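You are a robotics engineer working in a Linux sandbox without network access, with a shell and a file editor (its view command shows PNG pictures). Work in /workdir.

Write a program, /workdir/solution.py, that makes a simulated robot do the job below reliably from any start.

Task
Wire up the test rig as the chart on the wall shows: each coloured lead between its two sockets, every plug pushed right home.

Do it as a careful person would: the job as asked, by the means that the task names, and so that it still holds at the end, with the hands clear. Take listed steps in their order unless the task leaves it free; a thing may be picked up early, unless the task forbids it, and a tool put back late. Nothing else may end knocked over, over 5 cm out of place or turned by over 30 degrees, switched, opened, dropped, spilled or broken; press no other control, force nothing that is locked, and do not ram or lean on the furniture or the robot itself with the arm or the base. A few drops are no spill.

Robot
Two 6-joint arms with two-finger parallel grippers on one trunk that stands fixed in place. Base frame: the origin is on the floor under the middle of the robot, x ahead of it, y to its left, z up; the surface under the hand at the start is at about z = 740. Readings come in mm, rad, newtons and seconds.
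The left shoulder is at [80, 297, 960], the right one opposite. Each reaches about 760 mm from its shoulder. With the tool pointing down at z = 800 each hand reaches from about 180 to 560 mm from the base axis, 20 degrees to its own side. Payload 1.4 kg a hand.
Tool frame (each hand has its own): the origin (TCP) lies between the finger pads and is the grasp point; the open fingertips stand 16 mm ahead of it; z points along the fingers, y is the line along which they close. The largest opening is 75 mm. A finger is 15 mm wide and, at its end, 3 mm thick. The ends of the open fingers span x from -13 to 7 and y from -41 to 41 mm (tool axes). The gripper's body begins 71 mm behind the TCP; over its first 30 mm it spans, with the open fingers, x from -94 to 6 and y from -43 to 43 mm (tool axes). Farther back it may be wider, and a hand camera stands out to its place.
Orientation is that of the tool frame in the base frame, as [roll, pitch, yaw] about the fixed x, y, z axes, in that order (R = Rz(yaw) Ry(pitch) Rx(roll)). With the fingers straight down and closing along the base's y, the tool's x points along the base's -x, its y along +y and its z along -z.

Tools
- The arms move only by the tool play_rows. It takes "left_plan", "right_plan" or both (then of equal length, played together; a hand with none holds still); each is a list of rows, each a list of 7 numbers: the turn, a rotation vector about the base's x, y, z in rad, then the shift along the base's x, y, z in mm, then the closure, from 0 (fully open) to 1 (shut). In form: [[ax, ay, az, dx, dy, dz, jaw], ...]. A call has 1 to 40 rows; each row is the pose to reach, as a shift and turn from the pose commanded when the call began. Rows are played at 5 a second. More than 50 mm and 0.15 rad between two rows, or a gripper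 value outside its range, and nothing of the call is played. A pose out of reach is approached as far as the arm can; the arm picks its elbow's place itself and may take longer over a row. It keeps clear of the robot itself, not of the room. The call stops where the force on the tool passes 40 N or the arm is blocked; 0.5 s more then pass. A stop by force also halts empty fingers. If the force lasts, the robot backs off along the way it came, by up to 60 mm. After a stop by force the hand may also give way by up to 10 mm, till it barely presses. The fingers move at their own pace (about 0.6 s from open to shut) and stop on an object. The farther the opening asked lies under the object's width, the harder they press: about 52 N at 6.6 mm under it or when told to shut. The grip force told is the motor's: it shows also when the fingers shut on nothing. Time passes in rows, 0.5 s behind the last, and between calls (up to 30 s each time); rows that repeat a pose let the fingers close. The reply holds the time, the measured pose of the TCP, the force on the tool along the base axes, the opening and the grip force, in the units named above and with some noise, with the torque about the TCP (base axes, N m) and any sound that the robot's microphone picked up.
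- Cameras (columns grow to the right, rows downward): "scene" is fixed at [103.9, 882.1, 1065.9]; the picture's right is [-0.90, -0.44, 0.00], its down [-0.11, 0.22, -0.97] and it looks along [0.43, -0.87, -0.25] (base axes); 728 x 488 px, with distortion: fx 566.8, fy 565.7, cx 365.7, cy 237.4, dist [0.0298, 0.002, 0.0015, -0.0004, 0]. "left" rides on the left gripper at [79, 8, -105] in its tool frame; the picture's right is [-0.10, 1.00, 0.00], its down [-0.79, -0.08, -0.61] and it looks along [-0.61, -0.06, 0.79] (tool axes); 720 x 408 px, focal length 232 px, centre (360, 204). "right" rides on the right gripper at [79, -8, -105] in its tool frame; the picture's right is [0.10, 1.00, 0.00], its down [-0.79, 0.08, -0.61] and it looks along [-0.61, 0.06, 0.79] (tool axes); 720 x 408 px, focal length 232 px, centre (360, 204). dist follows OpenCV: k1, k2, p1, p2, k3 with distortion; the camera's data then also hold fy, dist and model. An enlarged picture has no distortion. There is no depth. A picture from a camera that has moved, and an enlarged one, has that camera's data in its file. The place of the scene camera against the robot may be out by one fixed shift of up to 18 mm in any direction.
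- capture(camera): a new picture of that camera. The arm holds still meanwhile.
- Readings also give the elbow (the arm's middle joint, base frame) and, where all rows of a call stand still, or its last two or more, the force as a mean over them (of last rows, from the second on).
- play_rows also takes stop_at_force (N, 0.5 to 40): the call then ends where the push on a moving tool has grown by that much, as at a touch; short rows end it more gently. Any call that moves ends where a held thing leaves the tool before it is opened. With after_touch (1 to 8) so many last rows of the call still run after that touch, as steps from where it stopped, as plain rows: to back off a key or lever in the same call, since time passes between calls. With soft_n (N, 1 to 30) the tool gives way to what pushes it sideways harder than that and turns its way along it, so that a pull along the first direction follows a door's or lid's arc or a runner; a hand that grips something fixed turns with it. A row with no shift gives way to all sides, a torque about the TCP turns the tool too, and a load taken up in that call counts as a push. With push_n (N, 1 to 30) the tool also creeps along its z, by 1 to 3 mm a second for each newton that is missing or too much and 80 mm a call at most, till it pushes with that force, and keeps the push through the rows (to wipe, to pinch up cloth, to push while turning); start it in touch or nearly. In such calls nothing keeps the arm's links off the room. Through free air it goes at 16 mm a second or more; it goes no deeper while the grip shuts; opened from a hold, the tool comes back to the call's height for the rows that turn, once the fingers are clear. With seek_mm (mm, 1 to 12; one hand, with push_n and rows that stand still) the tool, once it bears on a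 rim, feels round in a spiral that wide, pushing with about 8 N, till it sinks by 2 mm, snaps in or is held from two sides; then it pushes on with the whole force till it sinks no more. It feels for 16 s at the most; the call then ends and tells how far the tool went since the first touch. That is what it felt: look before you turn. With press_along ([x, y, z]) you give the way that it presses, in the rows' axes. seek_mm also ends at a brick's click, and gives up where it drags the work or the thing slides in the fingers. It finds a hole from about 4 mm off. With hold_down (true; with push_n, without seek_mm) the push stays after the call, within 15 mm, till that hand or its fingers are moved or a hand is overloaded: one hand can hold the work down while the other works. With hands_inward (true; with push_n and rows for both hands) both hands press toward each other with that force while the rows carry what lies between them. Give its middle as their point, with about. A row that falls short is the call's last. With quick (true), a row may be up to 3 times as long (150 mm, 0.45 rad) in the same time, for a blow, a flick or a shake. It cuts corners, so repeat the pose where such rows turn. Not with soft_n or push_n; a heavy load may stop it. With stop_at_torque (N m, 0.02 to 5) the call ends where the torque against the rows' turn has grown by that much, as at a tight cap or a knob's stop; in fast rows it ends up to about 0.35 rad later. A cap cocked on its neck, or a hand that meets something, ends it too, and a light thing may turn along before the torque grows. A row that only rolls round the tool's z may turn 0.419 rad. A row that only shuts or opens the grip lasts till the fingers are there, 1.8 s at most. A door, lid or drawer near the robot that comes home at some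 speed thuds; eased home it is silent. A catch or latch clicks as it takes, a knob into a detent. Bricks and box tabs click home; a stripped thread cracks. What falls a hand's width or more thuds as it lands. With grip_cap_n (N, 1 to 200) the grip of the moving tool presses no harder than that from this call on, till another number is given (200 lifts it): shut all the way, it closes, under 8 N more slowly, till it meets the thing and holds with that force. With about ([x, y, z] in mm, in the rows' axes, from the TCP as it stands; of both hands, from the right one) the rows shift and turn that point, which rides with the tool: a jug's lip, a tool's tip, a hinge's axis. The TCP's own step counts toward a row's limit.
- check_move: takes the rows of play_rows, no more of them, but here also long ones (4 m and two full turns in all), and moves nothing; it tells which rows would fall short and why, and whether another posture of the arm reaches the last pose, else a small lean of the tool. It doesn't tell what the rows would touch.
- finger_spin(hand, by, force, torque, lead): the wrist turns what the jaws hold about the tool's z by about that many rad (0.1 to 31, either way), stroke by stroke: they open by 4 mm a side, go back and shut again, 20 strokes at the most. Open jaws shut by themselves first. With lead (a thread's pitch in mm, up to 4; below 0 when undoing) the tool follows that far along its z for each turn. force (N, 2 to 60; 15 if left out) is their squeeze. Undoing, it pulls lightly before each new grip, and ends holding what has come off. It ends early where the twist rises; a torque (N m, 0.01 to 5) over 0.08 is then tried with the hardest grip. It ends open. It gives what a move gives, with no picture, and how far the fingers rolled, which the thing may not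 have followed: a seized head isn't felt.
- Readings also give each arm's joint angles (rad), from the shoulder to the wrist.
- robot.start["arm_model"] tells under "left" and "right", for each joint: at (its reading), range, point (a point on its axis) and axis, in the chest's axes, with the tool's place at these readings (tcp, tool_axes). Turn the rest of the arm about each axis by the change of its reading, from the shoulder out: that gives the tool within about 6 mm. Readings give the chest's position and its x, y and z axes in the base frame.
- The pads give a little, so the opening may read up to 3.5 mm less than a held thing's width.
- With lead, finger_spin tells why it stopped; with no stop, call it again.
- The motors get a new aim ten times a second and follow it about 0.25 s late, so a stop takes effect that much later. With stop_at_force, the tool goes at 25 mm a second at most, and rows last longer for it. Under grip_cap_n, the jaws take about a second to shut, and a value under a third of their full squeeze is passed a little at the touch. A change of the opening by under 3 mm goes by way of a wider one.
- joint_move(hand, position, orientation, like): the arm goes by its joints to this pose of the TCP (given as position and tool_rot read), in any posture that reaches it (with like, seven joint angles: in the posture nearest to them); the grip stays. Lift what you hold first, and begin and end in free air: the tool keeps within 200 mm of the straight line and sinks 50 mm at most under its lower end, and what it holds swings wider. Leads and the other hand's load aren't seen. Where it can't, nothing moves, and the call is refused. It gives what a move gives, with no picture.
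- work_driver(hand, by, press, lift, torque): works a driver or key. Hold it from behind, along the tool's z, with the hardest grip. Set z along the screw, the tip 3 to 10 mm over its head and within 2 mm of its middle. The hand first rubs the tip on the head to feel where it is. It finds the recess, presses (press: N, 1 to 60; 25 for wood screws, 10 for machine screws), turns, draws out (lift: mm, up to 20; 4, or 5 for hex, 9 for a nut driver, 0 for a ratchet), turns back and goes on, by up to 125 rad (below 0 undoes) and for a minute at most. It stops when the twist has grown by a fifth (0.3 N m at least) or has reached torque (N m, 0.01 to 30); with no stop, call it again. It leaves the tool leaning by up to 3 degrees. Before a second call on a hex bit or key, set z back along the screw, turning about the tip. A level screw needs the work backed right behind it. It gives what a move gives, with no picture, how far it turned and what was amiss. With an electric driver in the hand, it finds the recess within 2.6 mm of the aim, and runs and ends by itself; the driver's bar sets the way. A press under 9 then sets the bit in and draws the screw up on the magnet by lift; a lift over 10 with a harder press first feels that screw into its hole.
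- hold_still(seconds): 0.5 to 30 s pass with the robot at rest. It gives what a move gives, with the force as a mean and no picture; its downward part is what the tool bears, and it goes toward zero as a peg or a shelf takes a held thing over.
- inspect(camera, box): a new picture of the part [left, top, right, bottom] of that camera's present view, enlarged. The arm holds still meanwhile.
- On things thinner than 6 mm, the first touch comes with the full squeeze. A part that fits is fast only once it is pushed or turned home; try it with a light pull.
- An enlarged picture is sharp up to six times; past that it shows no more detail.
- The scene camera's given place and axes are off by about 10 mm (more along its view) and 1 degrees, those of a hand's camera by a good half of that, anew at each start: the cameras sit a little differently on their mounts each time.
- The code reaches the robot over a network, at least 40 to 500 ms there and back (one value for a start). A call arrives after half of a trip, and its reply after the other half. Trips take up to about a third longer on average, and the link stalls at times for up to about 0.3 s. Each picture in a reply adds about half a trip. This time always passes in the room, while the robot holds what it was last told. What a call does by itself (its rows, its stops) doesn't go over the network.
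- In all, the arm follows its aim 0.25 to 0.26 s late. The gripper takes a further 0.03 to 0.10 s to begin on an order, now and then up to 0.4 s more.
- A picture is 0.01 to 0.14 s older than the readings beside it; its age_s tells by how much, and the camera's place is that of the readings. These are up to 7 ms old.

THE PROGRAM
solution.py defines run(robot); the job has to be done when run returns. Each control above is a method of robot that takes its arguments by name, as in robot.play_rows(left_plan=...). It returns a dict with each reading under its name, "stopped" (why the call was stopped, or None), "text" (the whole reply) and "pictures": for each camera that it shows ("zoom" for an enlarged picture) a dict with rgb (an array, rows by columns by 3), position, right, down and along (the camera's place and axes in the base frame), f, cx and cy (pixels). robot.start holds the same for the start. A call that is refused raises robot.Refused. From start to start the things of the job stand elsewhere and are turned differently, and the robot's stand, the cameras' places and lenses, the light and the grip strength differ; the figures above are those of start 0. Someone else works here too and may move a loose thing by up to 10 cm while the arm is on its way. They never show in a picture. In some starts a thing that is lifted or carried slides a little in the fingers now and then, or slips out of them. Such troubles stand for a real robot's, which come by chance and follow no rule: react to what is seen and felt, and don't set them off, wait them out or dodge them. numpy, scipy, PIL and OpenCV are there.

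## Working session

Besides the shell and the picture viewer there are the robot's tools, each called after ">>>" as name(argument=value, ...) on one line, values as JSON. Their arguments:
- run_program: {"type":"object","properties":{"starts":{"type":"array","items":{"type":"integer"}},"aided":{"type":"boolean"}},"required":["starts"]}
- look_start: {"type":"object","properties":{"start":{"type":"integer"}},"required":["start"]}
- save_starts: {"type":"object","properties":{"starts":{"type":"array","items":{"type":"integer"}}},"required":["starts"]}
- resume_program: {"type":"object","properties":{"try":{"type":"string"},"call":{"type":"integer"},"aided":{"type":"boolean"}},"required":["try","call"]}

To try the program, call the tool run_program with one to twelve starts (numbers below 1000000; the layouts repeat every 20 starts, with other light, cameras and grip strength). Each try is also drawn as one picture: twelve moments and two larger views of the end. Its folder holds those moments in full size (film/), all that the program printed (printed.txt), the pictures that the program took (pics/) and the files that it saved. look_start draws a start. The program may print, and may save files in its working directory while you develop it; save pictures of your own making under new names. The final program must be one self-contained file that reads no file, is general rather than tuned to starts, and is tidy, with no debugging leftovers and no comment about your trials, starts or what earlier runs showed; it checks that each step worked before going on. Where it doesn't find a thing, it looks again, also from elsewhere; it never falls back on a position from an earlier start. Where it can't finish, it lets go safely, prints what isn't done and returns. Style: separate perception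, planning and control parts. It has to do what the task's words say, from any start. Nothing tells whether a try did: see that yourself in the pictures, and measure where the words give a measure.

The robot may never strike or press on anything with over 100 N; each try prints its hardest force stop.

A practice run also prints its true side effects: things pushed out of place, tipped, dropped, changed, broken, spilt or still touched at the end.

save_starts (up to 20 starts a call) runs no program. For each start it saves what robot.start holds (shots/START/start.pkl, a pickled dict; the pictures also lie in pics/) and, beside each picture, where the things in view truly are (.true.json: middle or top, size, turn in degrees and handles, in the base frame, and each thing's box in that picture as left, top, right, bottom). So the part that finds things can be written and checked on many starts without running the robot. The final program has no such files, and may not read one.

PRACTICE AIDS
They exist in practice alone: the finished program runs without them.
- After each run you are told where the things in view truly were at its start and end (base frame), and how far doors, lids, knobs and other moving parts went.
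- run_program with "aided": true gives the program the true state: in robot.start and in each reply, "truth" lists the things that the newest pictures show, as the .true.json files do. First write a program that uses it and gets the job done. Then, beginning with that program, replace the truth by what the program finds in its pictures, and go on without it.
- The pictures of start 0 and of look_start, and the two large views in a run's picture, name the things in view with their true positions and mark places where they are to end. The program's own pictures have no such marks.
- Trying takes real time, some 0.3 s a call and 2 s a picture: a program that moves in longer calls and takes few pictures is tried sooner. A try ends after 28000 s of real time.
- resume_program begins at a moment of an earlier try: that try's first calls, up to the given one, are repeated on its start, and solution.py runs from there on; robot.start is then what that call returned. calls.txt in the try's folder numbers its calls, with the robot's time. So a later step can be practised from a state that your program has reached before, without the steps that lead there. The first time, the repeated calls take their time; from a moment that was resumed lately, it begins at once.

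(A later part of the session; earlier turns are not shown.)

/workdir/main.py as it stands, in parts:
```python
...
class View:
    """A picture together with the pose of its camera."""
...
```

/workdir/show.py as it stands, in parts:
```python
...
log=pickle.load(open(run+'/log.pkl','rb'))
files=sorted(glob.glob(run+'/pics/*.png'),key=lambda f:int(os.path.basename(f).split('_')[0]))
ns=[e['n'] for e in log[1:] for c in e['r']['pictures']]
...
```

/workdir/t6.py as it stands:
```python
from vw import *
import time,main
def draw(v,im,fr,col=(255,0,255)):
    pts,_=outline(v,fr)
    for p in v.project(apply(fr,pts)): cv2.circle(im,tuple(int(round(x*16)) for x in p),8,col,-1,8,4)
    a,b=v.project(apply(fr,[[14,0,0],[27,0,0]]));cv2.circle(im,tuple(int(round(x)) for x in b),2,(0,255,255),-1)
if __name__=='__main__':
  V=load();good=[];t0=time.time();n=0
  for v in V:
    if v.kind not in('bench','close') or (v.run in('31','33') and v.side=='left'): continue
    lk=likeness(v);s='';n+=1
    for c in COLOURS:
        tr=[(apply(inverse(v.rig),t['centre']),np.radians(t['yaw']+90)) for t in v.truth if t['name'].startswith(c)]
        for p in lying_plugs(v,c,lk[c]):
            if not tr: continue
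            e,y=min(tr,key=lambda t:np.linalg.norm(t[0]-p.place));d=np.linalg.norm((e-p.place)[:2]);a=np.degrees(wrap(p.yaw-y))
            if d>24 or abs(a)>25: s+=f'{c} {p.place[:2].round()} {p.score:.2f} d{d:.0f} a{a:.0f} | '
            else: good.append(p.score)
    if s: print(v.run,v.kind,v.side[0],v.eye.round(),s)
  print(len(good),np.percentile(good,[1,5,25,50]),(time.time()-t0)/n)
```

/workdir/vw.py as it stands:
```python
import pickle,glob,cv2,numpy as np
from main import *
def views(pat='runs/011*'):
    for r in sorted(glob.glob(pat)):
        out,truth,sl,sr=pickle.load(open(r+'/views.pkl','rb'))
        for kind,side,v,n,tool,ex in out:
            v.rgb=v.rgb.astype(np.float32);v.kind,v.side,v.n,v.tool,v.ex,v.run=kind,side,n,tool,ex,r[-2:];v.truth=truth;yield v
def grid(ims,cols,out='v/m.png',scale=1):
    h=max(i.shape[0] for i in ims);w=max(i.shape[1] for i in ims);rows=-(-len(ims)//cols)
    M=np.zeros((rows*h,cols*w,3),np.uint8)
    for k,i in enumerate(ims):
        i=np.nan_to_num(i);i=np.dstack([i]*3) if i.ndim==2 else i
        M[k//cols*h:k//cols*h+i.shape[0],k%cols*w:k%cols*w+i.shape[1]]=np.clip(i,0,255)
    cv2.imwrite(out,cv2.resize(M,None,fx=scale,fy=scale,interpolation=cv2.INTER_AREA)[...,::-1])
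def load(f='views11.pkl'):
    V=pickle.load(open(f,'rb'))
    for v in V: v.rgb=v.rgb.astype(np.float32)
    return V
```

>>> run_program(starts=[0,3], aided=true)

```text
start 0: the program ran to its end; ended at 643 s after 360 calls; force stops 3, the hardest at 40 N; side effects: none; picture: runs/012_start0/film.png
truly, at the start (base frame, mm): green test lead middle [389.0, 486.0, 742.0]; green test plug middle [492.0, 441.0, 746.0], turned -125.0 degrees; green test plug middle [468.0, 406.0, 746.0], turned -125.0 degrees; red test lead middle [312.0, 343.0, 742.0]; red test plug middle [424.0, 336.0, 746.0], turned -104.0 degrees; red test plug middle [413.0, 295.0, 746.0], turned -104.0 degrees; white test lead middle [384.0, 242.0, 742.0]; white test plug middle [495.0, 261.0, 746.0], turned -91.0 degrees; white test plug middle [494.0, 219.0, 746.0], turned -91.0 degrees; black test lead middle [372.0, 113.0, 742.0]; black test plug middle [472.0, 161.0, 746.0], turned -72.0 degrees; black test plug middle [485.0, 121.0, 746.0], turned -72.0 degrees; orange test lead middle [302.0, 56.0, 742.0]; orange test plug middle [408.0, 92.0, 746.0], turned -77.0 degrees; orange test plug middle [413.0, 55.0, 746.0], turned -82.0 degrees; yellow test lead middle [330.0, -2.0, 742.0]
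truly, at the end (base frame, mm): green test lead middle [499.0, 416.0, 788.0]; green test plug middle [423.0, 472.0, 751.0], turned 8.0 degrees; green test plug middle [476.0, 329.0, 781.0], turned -30.0 degrees; red test lead middle [433.0, 381.0, 762.0]; red test plug middle [533.0, 460.0, 782.0], turned -89.0 degrees; red test plug middle [535.0, 302.0, 782.0], turned -90.0 degrees; white test lead middle [440.0, -111.0, 764.0]; white test plug middle [531.0, -146.0, 781.0], turned -90.0 degrees; white test plug middle [536.0, -52.0, 782.0], turned -90.0 degrees; black test lead middle [440.0, 379.0, 766.0]; black test plug middle [536.0, 335.0, 782.0], turned -92.0 degrees; black test plug middle [533.0, 428.0, 781.0], turned -90.0 degrees; orange test lead middle [440.0, 74.0, 762.0]; orange test plug middle [536.0, 173.0, 782.0], turned -89.0 degrees; orange test plug middle [536.0, -20.0, 782.0], turned -90.0 degrees; yellow test lead middle [448.0, 136.0, 756.0]
the left arm was stopped on its way
no arm can take the green plug
no arm can take the green plug
no arm can take the green plug
no arm can take the green plug
no arm can take the green plug
no arm can take the green plug
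no arm can take the green plug
no arm can take the green plug

start 3: the program ran to its end; ended at 483 s after 259 calls; force stops 0; side effects: none; picture: runs/012_start3/film.png
truly, at the start (base frame, mm): green test lead middle [387.0, 285.0, 742.0]; green test plug middle [493.0, 320.0, 746.0], turned -82.0 degrees; green test plug middle [499.0, 278.0, 746.0], turned -82.0 degrees; red test lead middle [393.0, 220.0, 742.0]; red test plug middle [503.0, 238.0, 746.0], turned -92.0 degrees; red test plug middle [502.0, 196.0, 746.0], turned -92.0 degrees; white test lead middle [373.0, 106.0, 742.0]; white test plug middle [477.0, 147.0, 746.0], turned -80.0 degrees; white test plug middle [485.0, 105.0, 746.0], turned -80.0 degrees; black test lead middle [332.0, 48.0, 742.0]; black test plug middle [442.0, 69.0, 746.0], turned -90.0 degrees; black test plug middle [442.0, 27.0, 746.0], turned -90.0 degrees; orange test lead middle [330.0, -22.0, 742.0]; orange test plug middle [442.0, -31.0, 746.0], turned -105.0 degrees; orange test plug middle [430.0, -71.0, 746.0], turned -105.0 degrees; yellow test lead middle [345.0, -134.0, 742.0]
truly, at the end (base frame, mm): green test lead middle [387.0, 285.0, 742.0]; green test plug middle [493.0, 320.0, 746.0], turned -82.0 degrees; green test plug middle [499.0, 278.0, 746.0], turned -82.0 degrees; red test lead middle [393.0, 220.0, 742.0]; red test plug middle [503.0, 238.0, 746.0], turned -92.0 degrees; red test plug middle [502.0, 196.0, 746.0], turned -92.0 degrees; white test lead middle [410.0, 6.0, 754.0]; white test plug middle [480.0, 125.0, 746.0], turned -37.0 degrees; white test plug middle [517.0, -72.0, 751.0], turned -113.0 degrees; black test lead middle [437.0, 281.0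, 764.0]; black test plug middle [536.0, 234.0, 782.0], turned -90.0 degrees; black test plug middle [536.0, 328.0, 782.0], turned -90.0 degrees; orange test lead middle [453.0, -39.0, 767.0]; orange test plug middle [536.0, 74.0, 782.0], turned -89.0 degrees; orange test plug middle [535.0, -120.0, 782.0], turned -90.0 degrees; yellow test lead middle [478.0, -10.0, 779.0]
the right arm was stopped on its way
no arm can take the white plug
no arm can take the white plug
no arm can take the white plug
no arm can take the white plug
no arm can take the white plug
no arm can take the white plug
no arm can take the white plug
no arm can take the white plug
the right arm was stopped on its way
the right arm was stopped on its way
the right arm was stopped on its way
the right arm was stopped on its way
the right arm was stopped on its way
the right arm was stopped on its way
the right arm was stopped on its way
the right arm was stopped on its way
the right arm was stopped on its way
the right arm was stopped on its way
the right arm was stopped on its way
the right arm was stopped on its way
the right arm was stopped on its way
the right arm was stopped on its way
the right arm was stopped on its way
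the right arm was stopped on its way
the right arm was stopped on its way
the right arm was stopped on its way
the right arm was stopped on its way
the right arm was stopped on its way
the right arm was stopped on its way
the right arm was stopped on its way
the right arm was stopped on its way
the right arm was stopped on its way
ll last):
  File "/workdir/dev.py", line 69, in go
    body(job,d) if body else job.run()
                             ~~~~~~~^^
  File "/workdir/main.py", line 1394, in run
    self.park(self.busy)
    ~~~~~~~~~^^^^^^^^^^^
  File "/workdir/main.py", line 1218, in park
    arm.move(shifted(at_height(arm.tool, max(arm.tool[2, 3], 180)), -30 * X), rest)
    ~~~~~~~~^^^^^^^^^^^^^^^^^^^^^^^^^^^^^^^^^^^^^^^^^^^^^^^^^^^^^^^^^^^^^^^^^^^^^^^
  File "/workdir/main.py", line 1069, in move
    raise Trouble(f"the {self.side} arm was stopped on its way")
main.Trouble: the right arm was stopped on its way
```

```bash
cd /workdir && cut -c1-210 runs/012_start0/trace.txt | head -120
```

```text
8 13s   locate_by_shape FAILED []
28 52s ORDER ('black', 'yellow', 'orange', 'blue', 'white', 'green', 'red') {'green': [(-60, 204), (-84, 170)], 'red': [(-136, 60), (-126, 100)], 'white': [(-54, -16), (-52, 26)], 'black': [(-76, -76), (-62, -1
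28 52s WIRE black
28 52s PICK left black [-76. -76.] 23 -> 3
32 62s  fit pick [-7.5  0.7 -0. ] [-0.   0.  -3.9] share 1.00
36 70s  held [ 0.1 -0.   0.2  0.   0.1  0. ] w 10.8
42 78s  before [-3.2 -1.6  0.4]
43 81s  push 8 tip [ 6.7 -0.   0.3] w 10.8 F [-4.2 -1.2  3.1]
44 84s STOP stopped in row 11 (left hand): the arm was blocked; the commanded pose is now the measured one 
44 84s SOUND ['heard: snap']
44 84s  push 29 tip [14.8 -1.5  3.7] w 10.8 F [ 1.2  0.2 -1.6]
49 89s PICK left black [ -58. -110.] -53 -> 1
52 94s  fit pick [-6.6 -0.7 -0. ] [-0.   0.   2.8] share 0.67
57 103s  held [-1.6  0.   1.4  0.  -0.4  0. ] w 10.8
62 110s  before [-3.4  0.5  0.3]
63 114s  push 8 tip [ 7.8 -1.2  0.4] w 10.8 F [-4.3 -1.1  2. ]
64 116s STOP stopped in row 10 (left hand): the arm was blocked; the commanded pose is now the measured one 
64 116s SOUND ['heard: snap']
64 116s  push 29 tip [16.4 -2.8  3.2] w 10.8 F [-0.3  0.6  0.3]
69 122s WIRE yellow
69 122s PICK left yellow [-110. -234.] -7 -> 10
72 127s  fit pick [-6.   0.2 -0. ] [-0.   0.   0.2] share 0.94
76 135s  held [-0.1 -0.   1.3  0.  -0.   0. ] w 10.8
82 142s  before [-4.9 -0.6 -0.9]
83 145s  push 8 tip [8.5 0.8 0.1] w 10.8 F [-3.   1.7  3.2]
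84 148s STOP stopped in row 11 (left hand): the arm was blocked; the commanded pose is now the measured one 
84 148s SOUND ['heard: snap']
84 148s  push 29 tip [15.9  1.7  1.7] w 10.8 F [-1.9  1.   1.4]
89 154s PICK left yellow [-102. -276.] -15 -> 7
92 157s  fit pick [-3.9 -2.  -0. ] [ 0.   0.  -1.7] share 0.96
97 167s  held [-0.5 -0.   0.9  0.   0.   0. ] w 10.8
101 173s  before [-3.6  0.2 -0.5]
102 176s  push 8 tip [-0.  -2.  -7.6] w 10.8 F [-3.8  1.3  1.2]
105 180s  before [-7.4 -0.3 -0.8]
106 183s  push 8 tip [ 0.4 -2.8 -2.4] w 10.8 F [-4.8  0.7  1.3]
107 184s  before [-3.9 -0.7 -1.4]
108 187s  push 8 tip [ 0.4 -2.6 -7. ] w 10.8 F [-3.3  0.5  1.8]
111 191s  before [-4.2  2.   0. ]
112 194s  push 8 tip [ 9.3  2.4 -0. ] w 10.8 F [-4.8  0.8  4.5]
113 197s STOP stopped in row 9 (left hand): the force on the tool passed its limit at 40 N (the readings are from after the stop); the commanded pose is now the measured one 
113 197s SOUND ['heard: snap']
113 197s  push 29 tip [16.6  3.4  2.6] w 10.8 F [-3.9 -1.7  3.6]
118 202s WIRE orange
118 202s PICK left orange [-134. -182.] 7 -> 12
121 206s  fit pick [-7.  -0.1 -0. ] [-0.   0.  -1.3] share 0.94
125 214s  held [-1.  -0.   1.8  0.  -0.1  0. ] w 10.8
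131 222s  before [-5.9  1.7 -3.3]
132 225s  push 8 tip [ 8.7 -1.1  0.3] w 10.8 F [-2.6  4.3  0.6]
133 229s SOUND ['heard: snap']
133 229s  push 29 tip [15.  -0.6  0.3] w 10.8 F [-5.5  3.5  3.6]
138 235s PICK left orange [-142. -146.] 15 -> 8
140 239s  held None w 23.7
140 239s PICK left orange [-128. -144.] 60 -> 8
143 243s  fit pick [-7.6 -0.  -0. ] [0.  0.  1.8] share 1.00
147 250s  held [ 0.9 -0.   0.3  0.   0.1  0. ] w 10.8
153 260s  before [ 0.5 -2.7  8.1]
154 263s  push 8 tip [ 9.2 -0.1 -0.9] w 10.8 F [-4.2  0.3  3.3]
155 266s STOP stopped in row 10 (left hand): the arm was blocked; the commanded pose is now the measured one 
155 266s SOUND ['heard: snap']
155 266s  push 29 tip [16.6  0.6  0.8] w 10.8 F [-3.9  0.1  3.3]
160 271s WIRE blue
160 271s PICK right blue [ -84. -340.] -15 -> 14
164 281s  fit pick [ 0.6  0.1 -0. ] [-0.   0.   0.4] share 0.96
167 287s  held [0.1 0.  0.6 0.  0.2 0. ] w 10.8
173 295s  before [-5.8  0.1 -1.6]
174 298s  push 8 tip [ 8.1 -0.3  0.1] w 10.8 F [-4.2 -1.   2. ]
175 301s STOP stopped in row 11 (right hand): the arm was blocked; the commanded pose is now the measured one 
175 301s SOUND ['heard: snap']
175 301s  push 29 tip [15.4 -1.   2. ] w 10.8 F [-1.3 -0.5  1.5]
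180 306s PICK right blue [ -56. -410.] -15 -> (array([ -60., -140.]), 0)
183 312s  fit pick [-2.  -0.3 -0. ] [0.  0.  0.4] share 0.81
186 318s  held [-0.9  0.   1.6  0.  -0.3  0. ] w 10.8
190 327s PICK left blue [ -60. -140.] 0 -> 9
193 337s  held None w 23.7
193 337s PICK left blue [ -58. -132.] 75 -> 9
196 342s  fit pick [-2.8 -1.2 -0. ] [0.  0.  6.4] share 0.38
201 352s  held [-0.1 -0.   0.1  0.  -0.   0. ] w 11.1
207 361s  before [-3.3 -0.4 -0.1]
208 364s  push 8 tip [-0.9  1.  -5. ] w 11.1 F [-3.9  1.2  0.4]
211 368s  before [-6.7  1.7 -0.9]
212 371s  push 8 tip [-0.7  2.2 -1.7] w 11.1 F [-4.8  1.4  0.6]
215 374s  before [-7.   2.1 -6.3]
216 377s  push 8 tip [-0.4  2.8 -4.2] w 11.1 F [-2.6 -0.1  0.8]
219 381s  before [-4.1  1.4 -0.4]
220 384s  push 8 tip [-0.9  2.5 -1.3] w 11.1 F [-3.4  0.1  0.2]
223 388s  before [-3.7 -3.4  0. ]
224 391s  push 8 tip [-0.8 -1.9 -2.1] w 11.1 F [-4.3  0.8  1.5]
227 394s  before [-4.3 -0.6  4.1]
228 397s  push 8 tip [2.1 0.2 2.6] w 11.1 F [-4.5  1.4  1.3]
231 401s  before [ 0.5 -0.9  1. ]
232 404s  push 8 tip [ 6.1 -0.2  1.4] w 11.1 F [-5.4  0.7  4.2]
233 407s STOP stopped in row 11 (left hand): the arm was blocked; the commanded pose is now the measured one 
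233 407s SOUND ['heard: snap']
233 407s  push 29 tip [14.   0.7  2.8] w 11.1 F [ 0.  -0.6  1.9]
238 413s WIRE white
238 413s PICK left white [-54. -16.] 0 -> 13
241 416s  fit pick [-3.6  1.   0. ] [ 0.  -0.  -0.5] share 0.88
245 424s  held [-5.1 -0.   4.1  0.  -0.5  0. ] w 10.8
251 433s  before [-6.3  2.3 -3.8]
252 436s  push 8 tip [ 9.8 -0.5  0.1] w 10.8 F [-3.8  2.6  1.8]
253 440s SOUND ['heard: snap']
253 440s  push 29 tip [15.5 -0.3  0.1] w 10.8 F [ 0.3 -1.7  3.6]
258 447s PICK left white [-66. -14.] 53 -> (array([-100., -350.]), 0)
261 453s  fit pick [-6.5 -0.9 -0. ] [-0.   0.   3.5] share 0.92
266 462s  held [1.4 0.  0.9 0.  0.2 0. ] w 10.8
270 471s PICK right white [-100. -350.] 0 -> 15
273 481s  held None w 23.7
273 481s PICK right white [ -86. -350.] -53 -> 15
276 486s  fit pick [-6.1  1.  -0. ] [-0.   0.  -3.9] share 0.70
281 494s  held [ 1.4 -0.   1.7  0.   0.1  0. ] w 11.1
287 504s  before [-2.2  1.9  2.9]
288 507s  push 8 tip [6.8 0.2 1.6] w 11.1 F [-4.  -1.3  1.5]
289 509s STOP stopped in row 10 (right hand): the arm was blocked; the commanded pose is now the measured one 
289 509s  push 29 tip [12.2 -0.5  2.9] w 11.1 F [-2.5  0.4  1. ]
294 515s WIRE green
294 515s PICK left green [-84. 170.] -38 -> 6
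298 525s  fit pick [-6.   0.3 -0. ] [0.  0.  2.9] share 0.96
303 534s  held [ 2.9 -0.   3.1  0.   0.7  0. ] w 10.8
307 542s STOP stopped in row 18 (left hand): the arm was blocked; the commanded pose is now the measured one 
307 542s TROUBLE the left arm was stopped on its way
```

View /workdir/runs/012_start0/film.png

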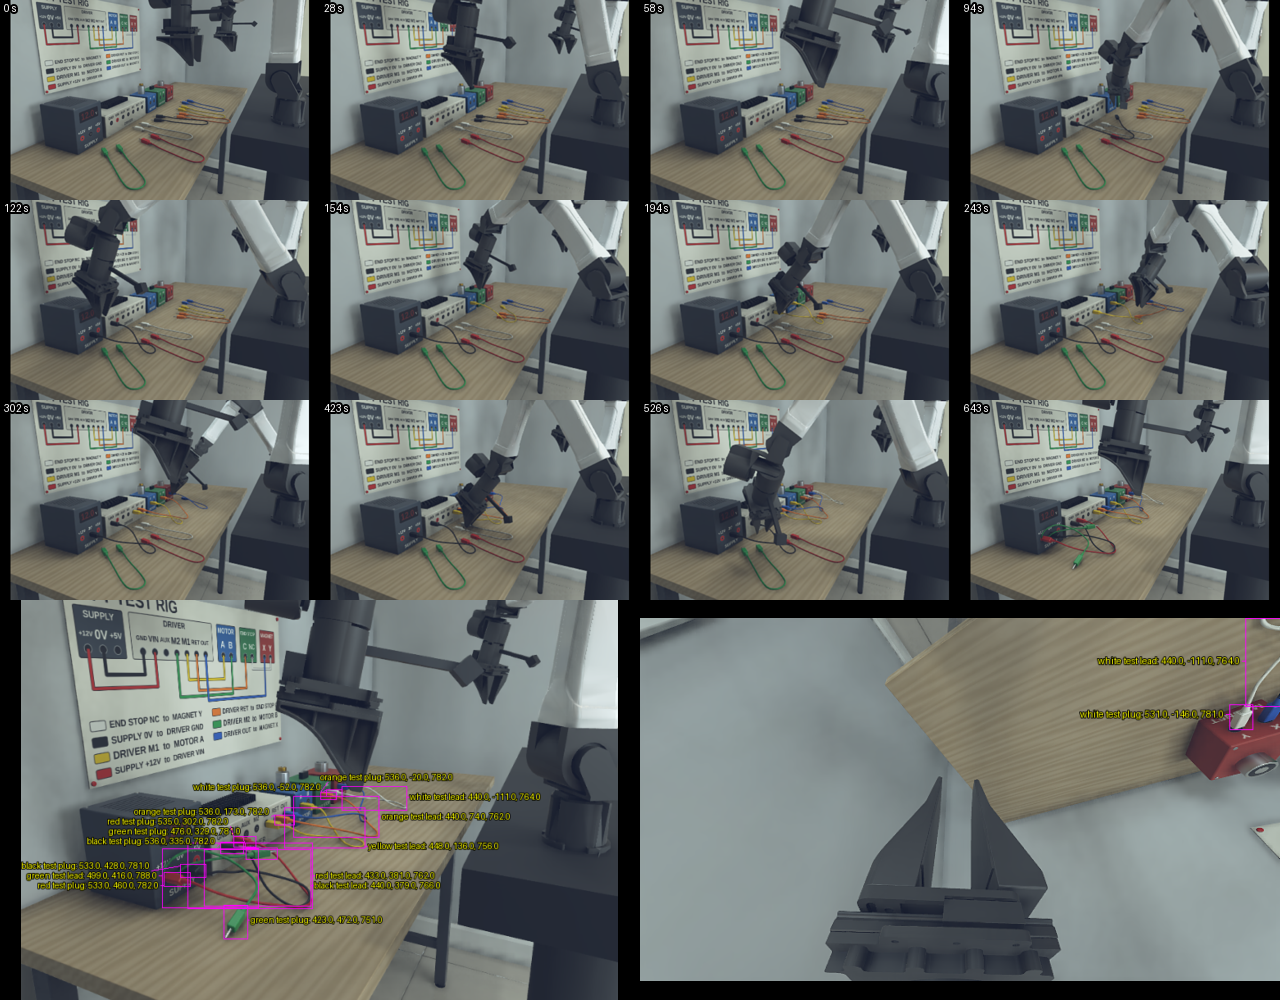

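```bash
cd /workdir && cut -c1-170 runs/012_start0/trace.txt | tail -n +121 | grep -v "no arm" | head -30; echo; cut -c1-170 runs/012_start3/trace.txt | grep -v "fit pick\|no arm\|SOUND" | awk 'NR<4 || NR>38' | head -52
cat > sv.py <<'EOF'
"""sv.py RUN COLS SCALE calls... -> v/m.png ; load(run) -> entries with rebuilt Views"""
import sys,glob,os,pickle,cv2,numpy as np
from main import *
from vw import grid
np.set_printoptions(precision=1,suppress=True,linewidth=200)
def load(run):
    run=run if run.startswith('runs') else 'runs/'+run
    E=pickle.load(open(run+'/views.pkl','rb'))
    files=sorted(glob.glob(run+'/pics/*.png'),key=lambda f:int(os.path.basename(f).split('_')[0]))
    for e,f in zip(E,files[len(files)-len(E):]): e['file']=f;e['run']=run[5:]
    return E
def view(e):
    v=View.__new__(View);v.rgb=cv2.imread(e['file'])[...,::-1].astype(np.float32);d=e['view']
    v.camera,v.lens=d['camera'],d['lens'];v.hidden=np.unpackbits(d['hidden'])[:v.rgb[...,0].size].reshape(v.rgb.shape[:2])>0
    return v
def label(im,t):
    im=np.ascontiguousarray(im);cv2.putText(im,t,(4,14),0,.5,(0,0,0),3);cv2.putText(im,t,(4,14),0,.5,(255,255,0),1);return im
if __name__=='__main__':
    E=load(sys.argv[1]);want=[]
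    for a in sys.argv[4:]:
        lo,_,hi=a.partition('-');want+=[e for e in E if int(lo)<=e['n']<=int(hi or lo)]
    grid([label(view(e).rgb[::-1,::-1][(60 if not e['zoom'] else 0):],'%d %s'%(e['n'],'/'.join(e['stack'][1:-1]))) for e in want],int(sys.argv[2]),'v/m.png',float(sys.argv[3]))
EOF
python sv.py 012_start0 2 1 293-320
```

```text
309 546s PICK left green [-50. 200.] -30 -> 6
311 550s  held None w 22.8
311 550s PICK left green [-26.  98.] 0 -> 6
313 555s  held None w 24.0
313 555s PICK left green [-26.  98.] 0 -> 6
315 558s  held None w 24.0
315 558s WIRE red
315 558s PICK left red [-136.   60.] -7 -> 4
318 572s  fit pick [-0.6  0.4 -0. ] [-0.   0.  -1.4] share 0.85
323 581s  held [-4.2 -0.   3.3  0.   0.   0. ] w 10.8
329 590s  before [-0.8 -2.2  2.4]
330 593s  push 8 tip [8.6 0.5 0.8] w 10.8 F [-6.  -0.2  3.1]
331 596s STOP stopped in row 9 (left hand): the force on the tool passed its limit at 40 N (the readings are from after the stop); the commanded pose is now the measured 
331 596s SOUND ['heard: snap']
331 596s  push 29 tip [13.  -0.2  0.4] w 10.8 F [-2.2  0.   2.6]
338 606s PICK left red [-122.   96.] 0 -> 0
341 609s  fit pick [-9.6  3.6 -0. ] [-0.  -0.   1.7] share 0.65
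346 618s  held [ 2.9 -0.  -0.9  0.  -0.3  0. ] w 10.8
352 627s  before [-0.9 -4.3  0.4]
353 630s  push 8 tip [ 9.7 -1.2  0.6] w 10.8 F [-4.8 -2.6 -0.9]
354 632s STOP stopped in row 7 (left hand): the force on the tool passed its limit at 40 N (the readings are from after the stop); the commanded pose is now the measured 
354 632s SOUND ['heard: snap']
354 632s  push 29 tip [12.1 -2.3  0.1] w 10.8 F [-1.5 -0.4  1.7]
360 643s END real 1155

8 14s   locate_by_shape FAILED []
28 56s ORDER ('black', 'yellow', 'orange', 'blue', 'white', 'green', 'red') {'green': [(-56, 184), (-50, 142)], 'red': [(-48, 58), (-46, 102)], 'white': [(-64, -30), (-72
28 56s WIRE black
135 263s  push 29 tip [16.1 -1.8  2. ] w 10.7 F [-1.  -0.1  1.8]
140 269s PICK right orange [ -92. -164.] 45 -> 8
146 280s  held [-2.1 -0.   1.9  0.  -0.5  0. ] w 10.8
152 290s  before [-8.3 -1.3 -4.1]
153 293s  push 8 tip [ 2.4  0.6 -0.3] w 10.8 F [-4.  -4.2  0.4]
156 298s  before [-4.1 -2.  -0.7]
157 300s  push 8 tip [ 2.6  0.9 -0.2] w 10.8 F [-5.8 -5.8  0.5]
160 305s  before [-3.8 -1.4 -2.2]
161 308s  push 8 tip [ 2.2  0.8 -3.9] w 10.8 F [-4.9 -4.9  0.4]
164 312s  before [-4.8  3.2  1.2]
165 315s  push 8 tip [ 2.6  2.8 -4.3] w 10.7 F [-5.7 -5.5 -0.1]
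167 318s  before [-3.5 -2.7 -0.5]
168 321s  push 8 tip [ 8.7 -1.2  0.3] w 10.7 F [-3.1 -4.6 -0.1]
169 325s  push 29 tip [15.7 -2.   0.5] w 10.7 F [-5.  -5.1  0.8]
174 331s WIRE blue
174 331s PICK right blue [-116. -370.] 7 -> 14
180 343s  held [-1.5  0.   1.6  0.  -0.1  0. ] w 10.9
186 352s  before [-5.1  1.1 -0.6]
187 355s  push 8 tip [ 7.3 -1.5  0.4] w 10.8 F [-2.3 -0.9  1. ]
188 357s STOP stopped in row 10 (right hand): the arm was blocked; the commanded pose is now the measured one 
188 357s  push 29 tip [15.  -3.   2.6] w 10.8 F [-0.2  1.6  1.1]
193 364s PICK right blue [ -86. -278.] 38 -> 9
200 376s  held [-0.9 -0.   1.1  0.  -0.5  0. ] w 10.7
206 386s  before [-2.3 -1.1  6.3]
207 389s  push 8 tip [ 7.9 -0.6  0.9] w 10.7 F [-3.2 -4.6  0.4]
208 393s  push 29 tip [15.1 -1.3  0.7] w 10.7 F [-3.2 -3.8  0.3]
213 399s WIRE white
213 399s PICK right white [-64. -30.] 15 -> 13
221 413s  held [-1.   0.   1.8  0.  -0.3  0. ] w 10.7
226 425s STOP stopped in row 11 (right hand): the arm was blocked; the commanded pose is now the measured one 
226 425s TROUBLE the right arm was stopped on its way
228 429s PICK right white [-70.  12.] 15 -> 13
230 434s  held None w 23.9
230 434s PICK right white [-70.  12.] 15 -> 13
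232 437s  held None w 23.8
232 437s PICK right white [-98. -50.] 45 -> 13
234 442s  held None w 23.8
234 442s WIRE green
234 442s PICK left green [-50. 142.] 15 -> 6
235 457s STOP None 
235 457s TROUBLE the right arm was stopped on its way
235 457s PICK left green [-50. 142.] 15 -> 6
236 458s STOP None 
236 458s TROUBLE the right arm was stopped on its way
236 458s PICK left green [-50. 142.] 15 -> 6
237 459s STOP None 
237 459s TROUBLE the right arm was stopped on its way
237 459s PICK left green [-50. 142.] 15 -> 6
238 460s STOP None 
```

View /workdir/v/m.png

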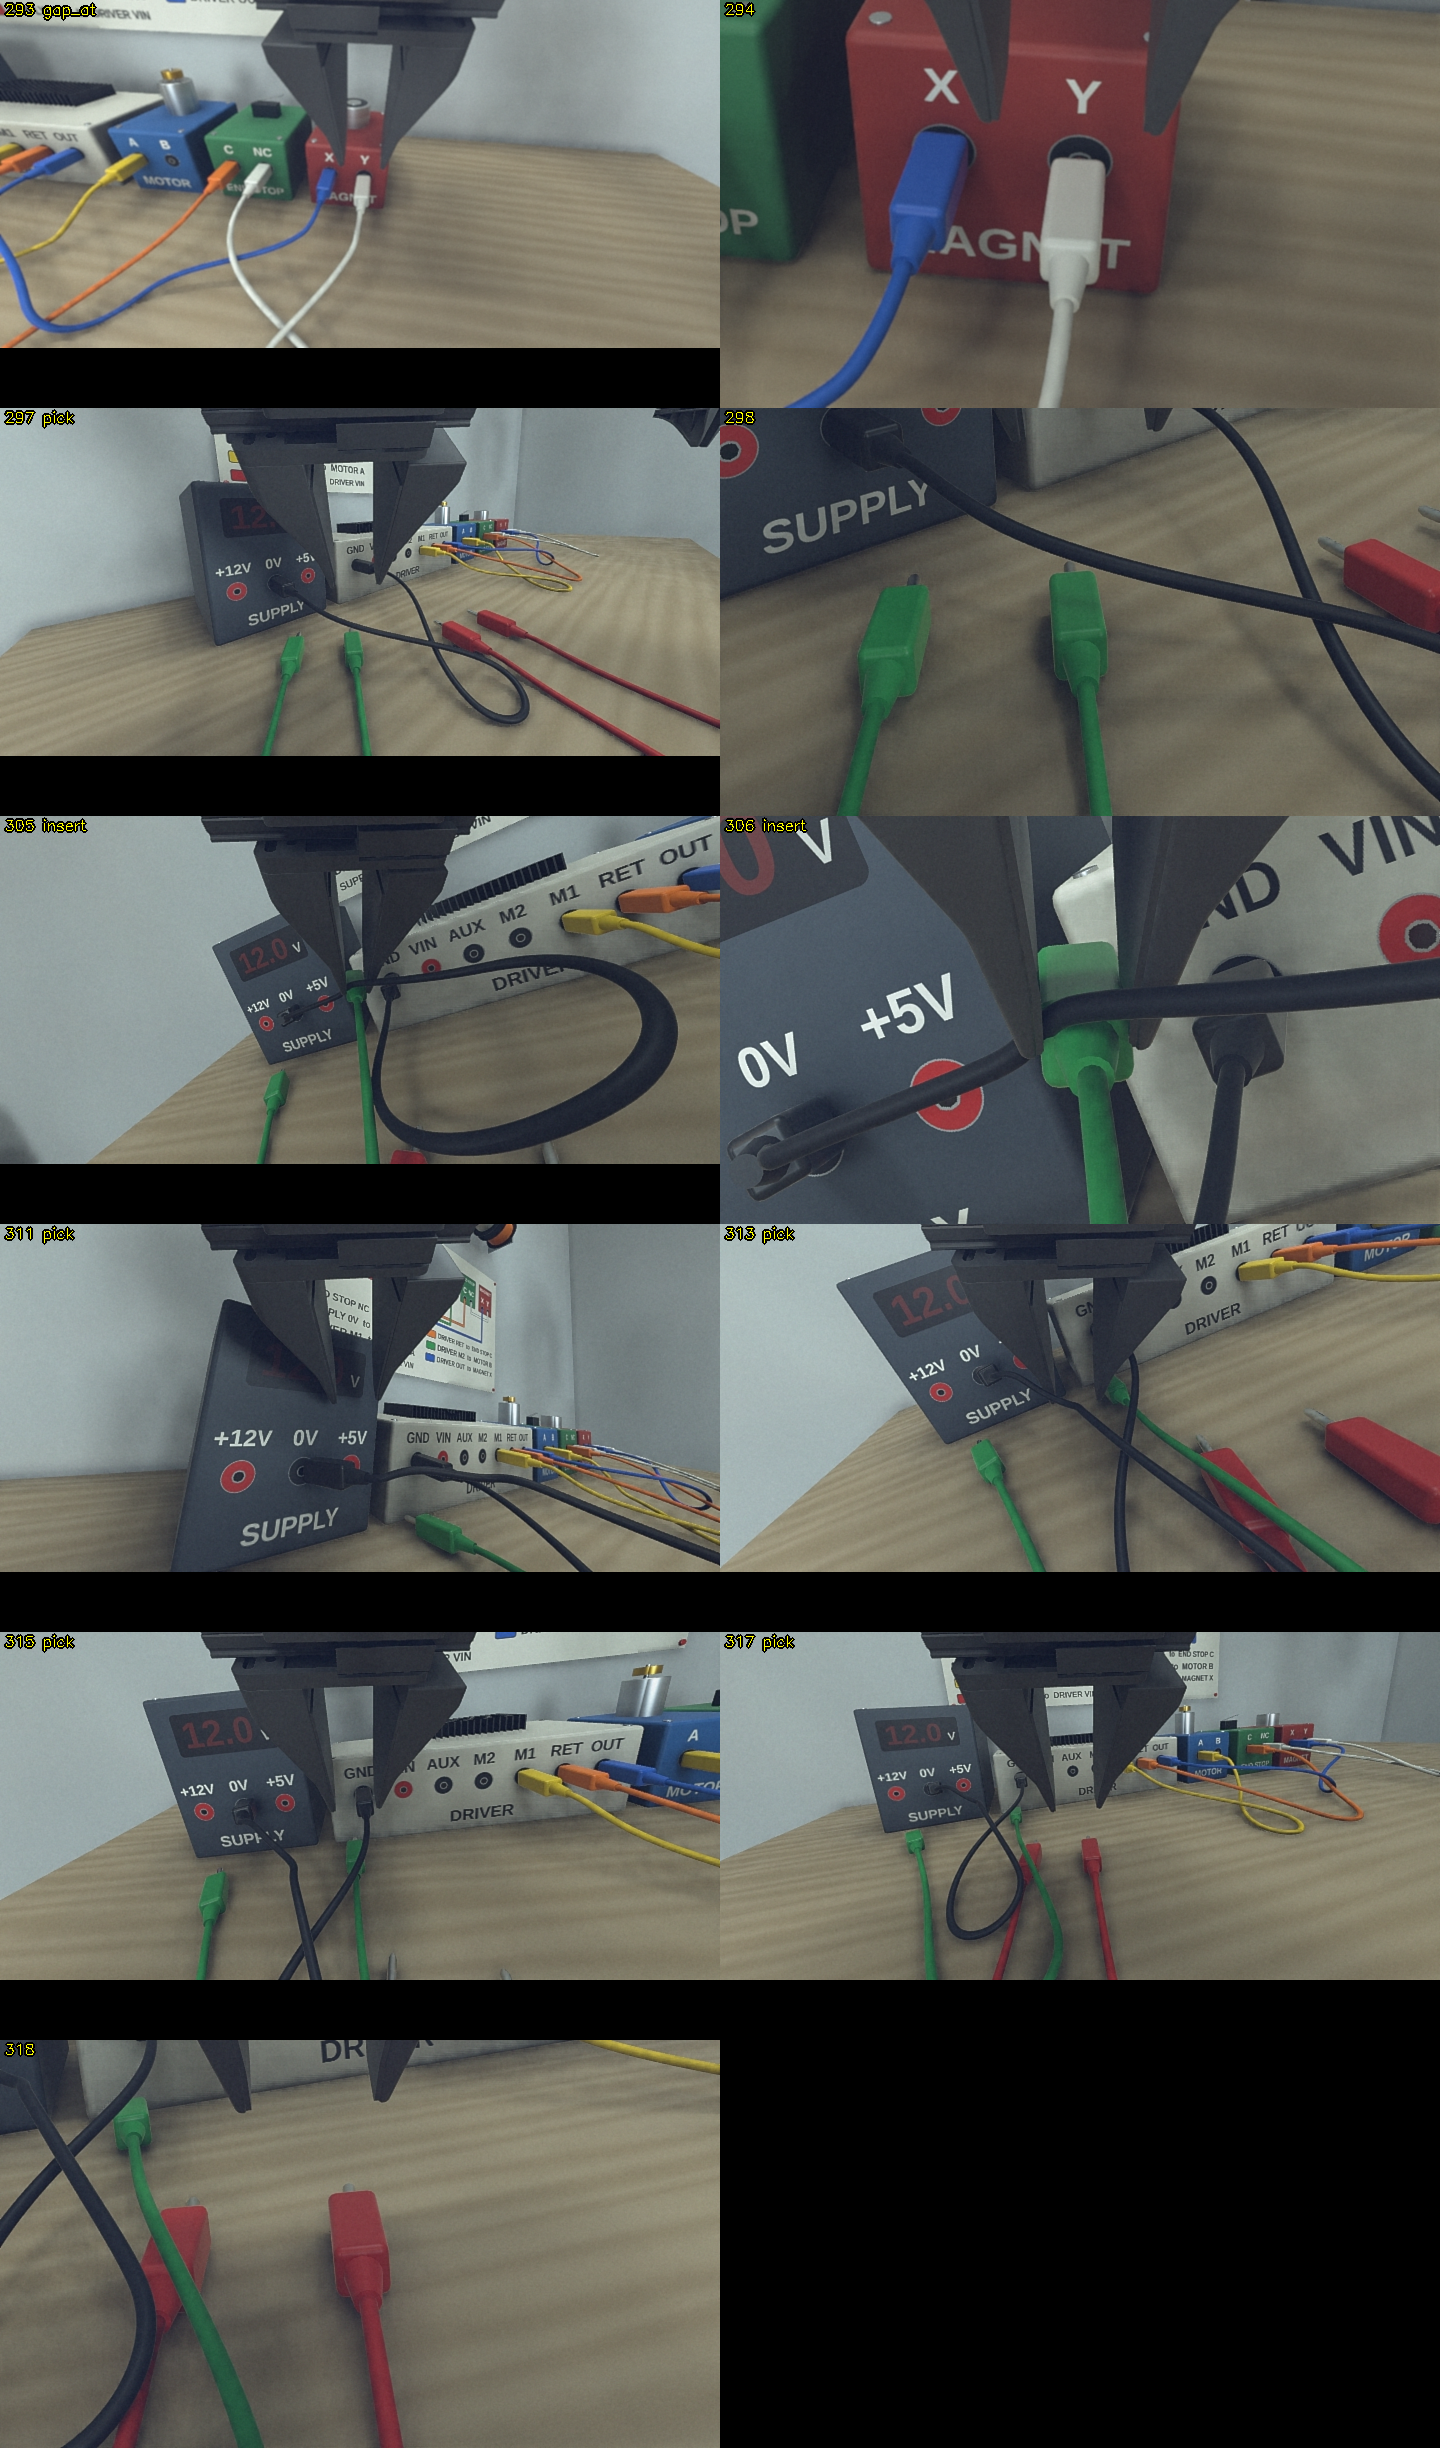

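```bash
cd /workdir && python - <<'EOF'
from sv import *
from t6 import draw
ims=[]
for run in ('012_start0','012_start3'):
  for e in load(run):
    if 'measure_held' in e['stack']:
        v=view(e);im=v.rgb.copy();draw(v,im,e['tool']@e['info']['held'])
        ims.append(label(im[::-1,::-1][40:380,200:520],'%d w%.1f'%(e['n'],e['opening'])))
grid(ims[:24],6,'v/m.png',0.8)
E=load('012_start3')
grid([label(view(e).rgb[::-1,::-1][60:],'%d'%e['n']) for e in E if e['n'] in(215,216,217,223,224,230)][:4],2,'v/b.png')
EOF
grep -c snap runs/012_start3/trace.txt; grep "push 29" runs/012_start3/trace.txt | wc -l; python - <<'EOF'
import pickle
log=pickle.load(open('/workdir/runs/012_start3/log.pkl','rb'))
for e in log:
    if e['n'] in(235,236): print(e['r']['text'][:330].replace('\n',' | '),e['r']['right_joint angles'],len(e['kw']['right_plan']),e['kw']['right_plan'][-1])
print([k for k in log[44]['r'] if not k.startswith(('left','right'))])
EOF
```

```text
8
8
time_s: 457.1 | left_position: [272.8, 486.1, 975.6] | left_tool_rot: [3.133, 0.319, -2.573] | left_contact_force: [-0.1, -0.3, 0.5] | left_ft_torque: [0.03, -0.02, 0.04] | left_grip_width: 21.8 | left_gripper_force: 0.1 | left_joint angles: [-0.719, -0.087, 0.0, 1.92, 0.991, 1.532, -0.141] | left_elbow: [58.0, 297.9, 1222.9] | right_position: [2 [-0.19, -0.51, 0.0, 2.416, 0.96, 1.593, 0.248] 25 [-0.20288515747371172, 0.36097908132225465, -1.293784113386885, -218.1236119455103, -448.221923797781, 168.5304728065131, 0.6799999999999999]
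time_s: 458.2 | left_position: [272.8, 486.1, 975.6] | left_tool_rot: [3.133, 0.319, -2.573] | left_contact_force: [0.4, -0.5, 0.1] | left_ft_torque: [-0.04, 0.02, 0.02] | left_grip_width: 21.8 | left_gripper_force: 0.1 | left_joint angles: [-0.719, -0.087, 0.0, 1.92, 0.991, 1.532, -0.141] | left_elbow: [58.0, 297.9, 1222.9] | right_position: [22 [-0.19, -0.51, 0.0, 2.414, 0.974, 1.593, 0.239] 13 [-0.1740492735779855, 0.24323696199436726, -0.20864936833675995, -42.82999407227686, -133.10065028643618, 19.920127928141255, 0.6799999999999999]
['stopped', 'text', 'time_s', 'chest position', 'chest axes', 'stops so far', 'truth', 'pictures']
```

View /workdir/v/m.png

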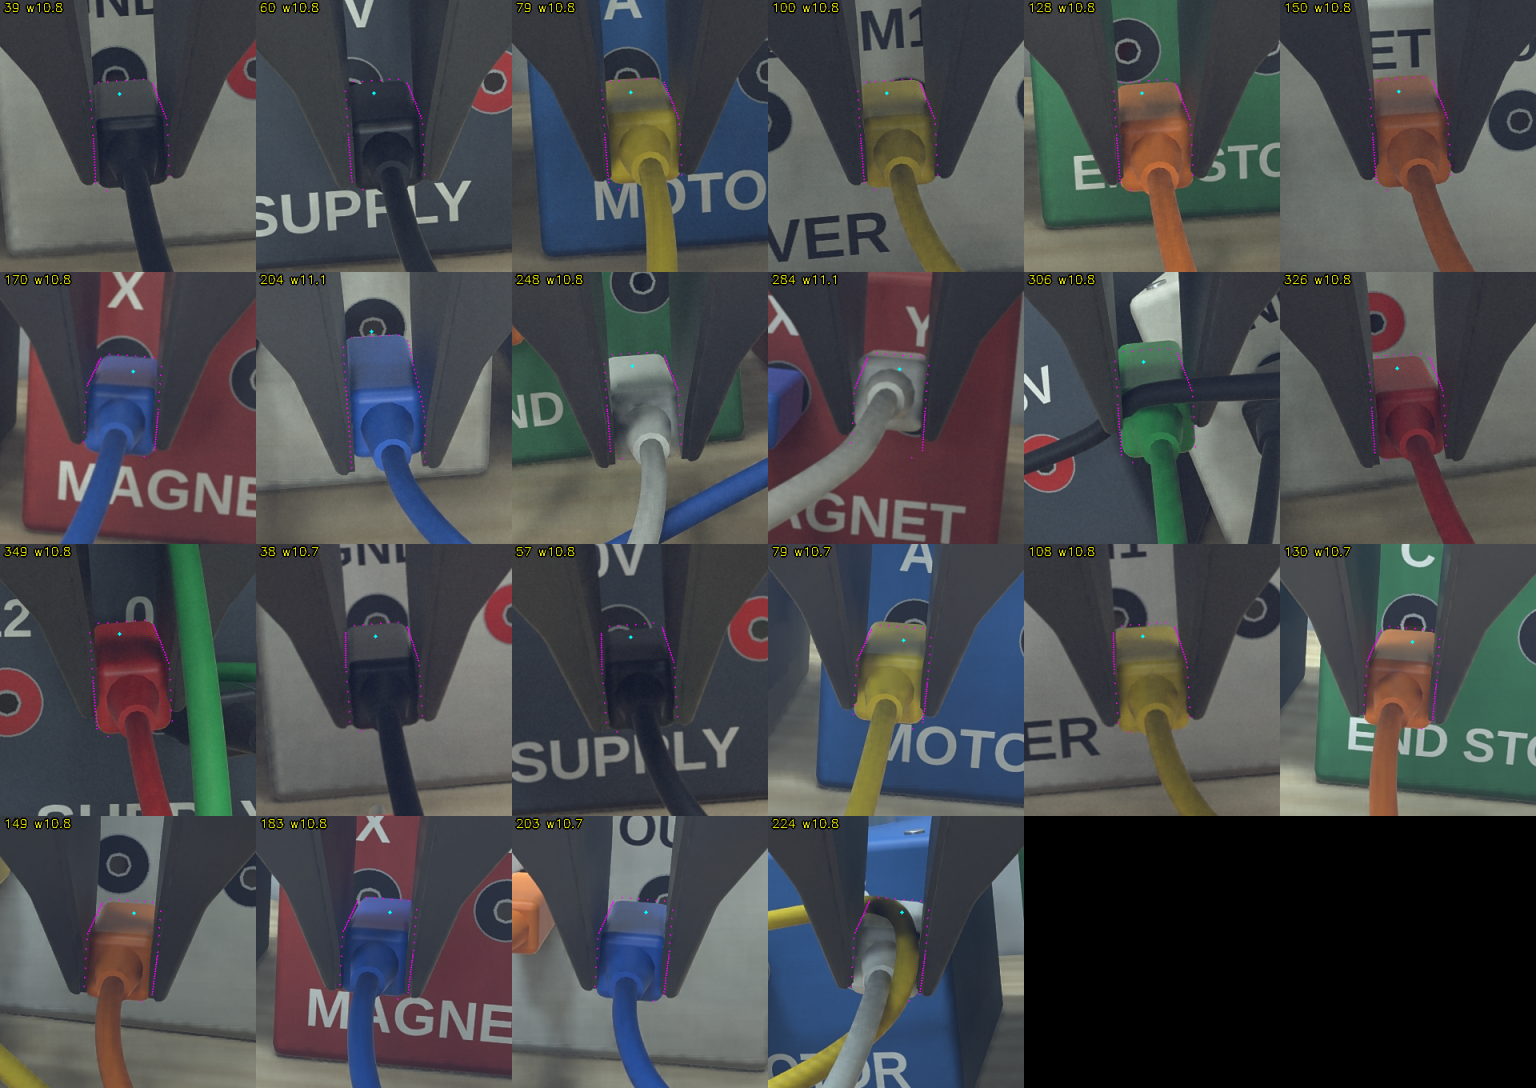

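View /workdir/v/b.png

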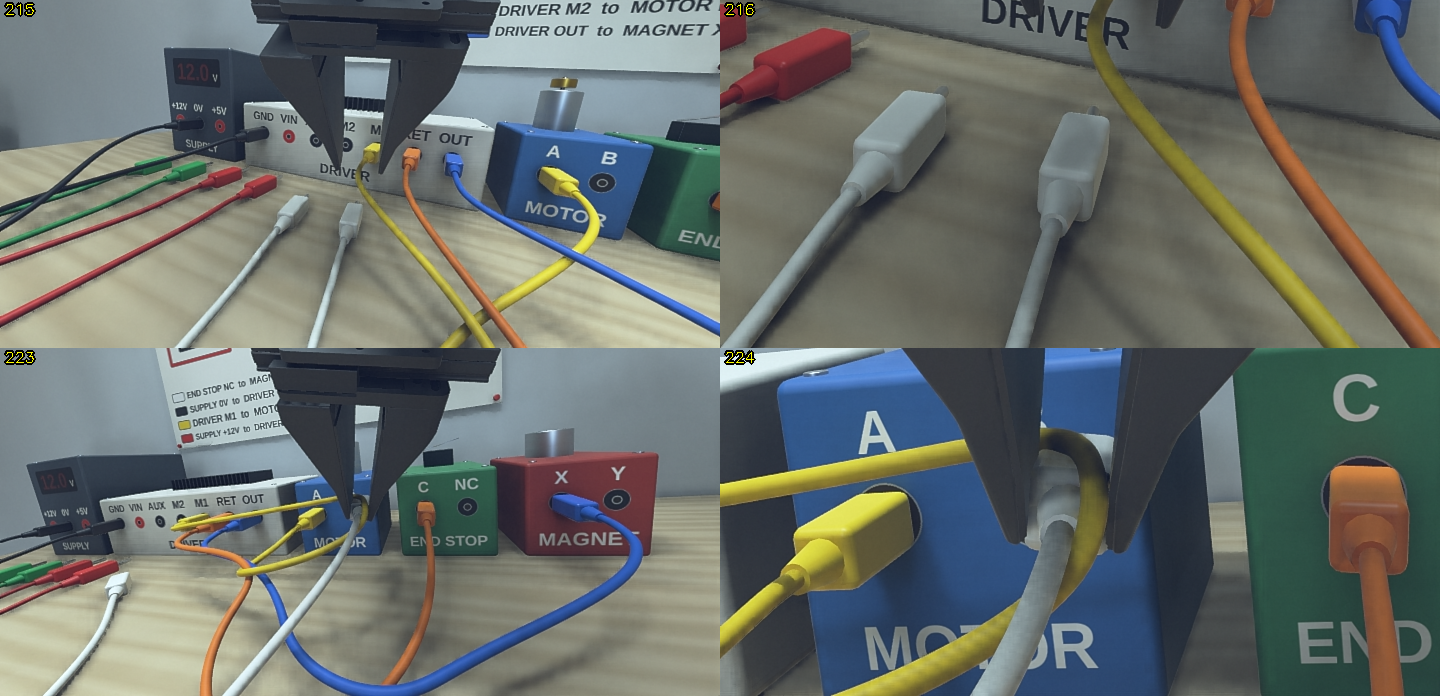

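```bash
cd /workdir && python - <<'EOF'
import pickle,numpy as np,json,glob
log=pickle.load(open('/workdir/runs/012_start3/log.pkl','rb'))
for e in log:
    if e['n'] in(235,236,240): print([l for l in e['r']['text'].split('\n') if 'reach' in l or 'right_pos' in l],e['r']['stops so far'])
from sv import *
for s in range(20):
    T={}
    for f in glob.glob(f'shots/{s}/**/*.true.json',recursive=True):
        for t in json.load(open(f))['things']: T[t['name'],tuple(t['centre'][:2])]=t
    box=[(t['name'],t['centre'][:2],t.get('yaw')) for t in T.values() if 'plug' not in t['name'] and 'lead' not in t['name'] and 'river' in t['name']]
    pl={}
    for t in T.values():
        if 'plug' in t['name']: pl.setdefault(t['name'][:3],[]).append(t['centre'][:2])
    print(s,box[:1],' '.join('%s %d,%d'%(k,*np.mean(v,0)) for k,v in sorted(pl.items(),key=lambda kv:-np.mean(kv[1],0)[1])))
EOF
```

```text
['right_position: [225.3, -324.8, 923.6]', "right hand out of reach, approached as far as the arm can: row 19 (row 19: the arm would meet the robot's body; short by 11.0 mm and 0.035 rad)"] 5
['right_position: [222.0, -324.5, 923.7]', "right hand out of reach, approached as far as the arm can: row 1 (row 1: the arm would meet the robot's body; short by 36.0 mm and 0.105 rad)"] 5
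['right_position: [222.4, -324.6, 924.2]', "right hand out of reach, approached as far as the arm can: row 1 (row 1: the arm would meet the robot's body; short by 38.0 mm and 0.105 rad)"] 5
0 [] gre 480,423 red 418,315 whi 494,240 bla 478,141 ora 410,73
1 [] gre 409,417 red 491,331 whi 441,234 bla 451,136 ora 423,47
2 [] gre 419,377 red 431,293 whi 487,205 bla 456,115 ora 416,6
3 [] gre 496,299 red 502,217 whi 481,126 bla 442,48 ora 436,-51
4 [] gre 474,383 red 465,281 whi 466,180 bla 486,94 ora 477,10
5 [] gre 446,284 red 496,224 whi 501,119 bla 492,11 ora 426,-69
6 [] gre 478,437 red 488,352 whi 470,233 bla 499,144 ora 378,124
7 [] gre 441,364 red 471,263 whi 479,176 bla 434,96 ora 478,-6
8 [] gre 429,368 red 482,282 whi 464,183 bla 422,98 ora 475,10
9 [] gre 400,364 red 388,280 whi 402,194 bla 448,96 ora 368,20
10 [] gre 489,316 red 439,190 whi 431,87 bla 422,5 ora 430,-79
11 [] gre 450,373 red 418,220 whi 391,130 bla 448,47 ora 370,-17
12 [] gre 495,291 red 491,168 whi 467,85 bla 463,-8 ora 451,-91
13 [] gre 442,370 red 473,286 whi 478,197 bla 434,96 ora 439,5
14 [] gre 396,397 red 480,344 whi 491,241 bla 438,153 ora 459,43
15 [] gre 461,388 red 466,301 whi 483,188 bla 485,86 ora 477,0
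16 [] gre 451,347 red 482,246 whi 448,139 bla 430,48 ora 492,-45
17 [] gre 379,360 red 382,265 whi 405,187 bla 367,98 ora 419,31
18 [] gre 439,283 red 484,177 whi 482,73 bla 481,-6 ora 475,-88
19 [] gre 401,378 red 436,281 whi 417,186 bla 439,91 ora 427,15
```

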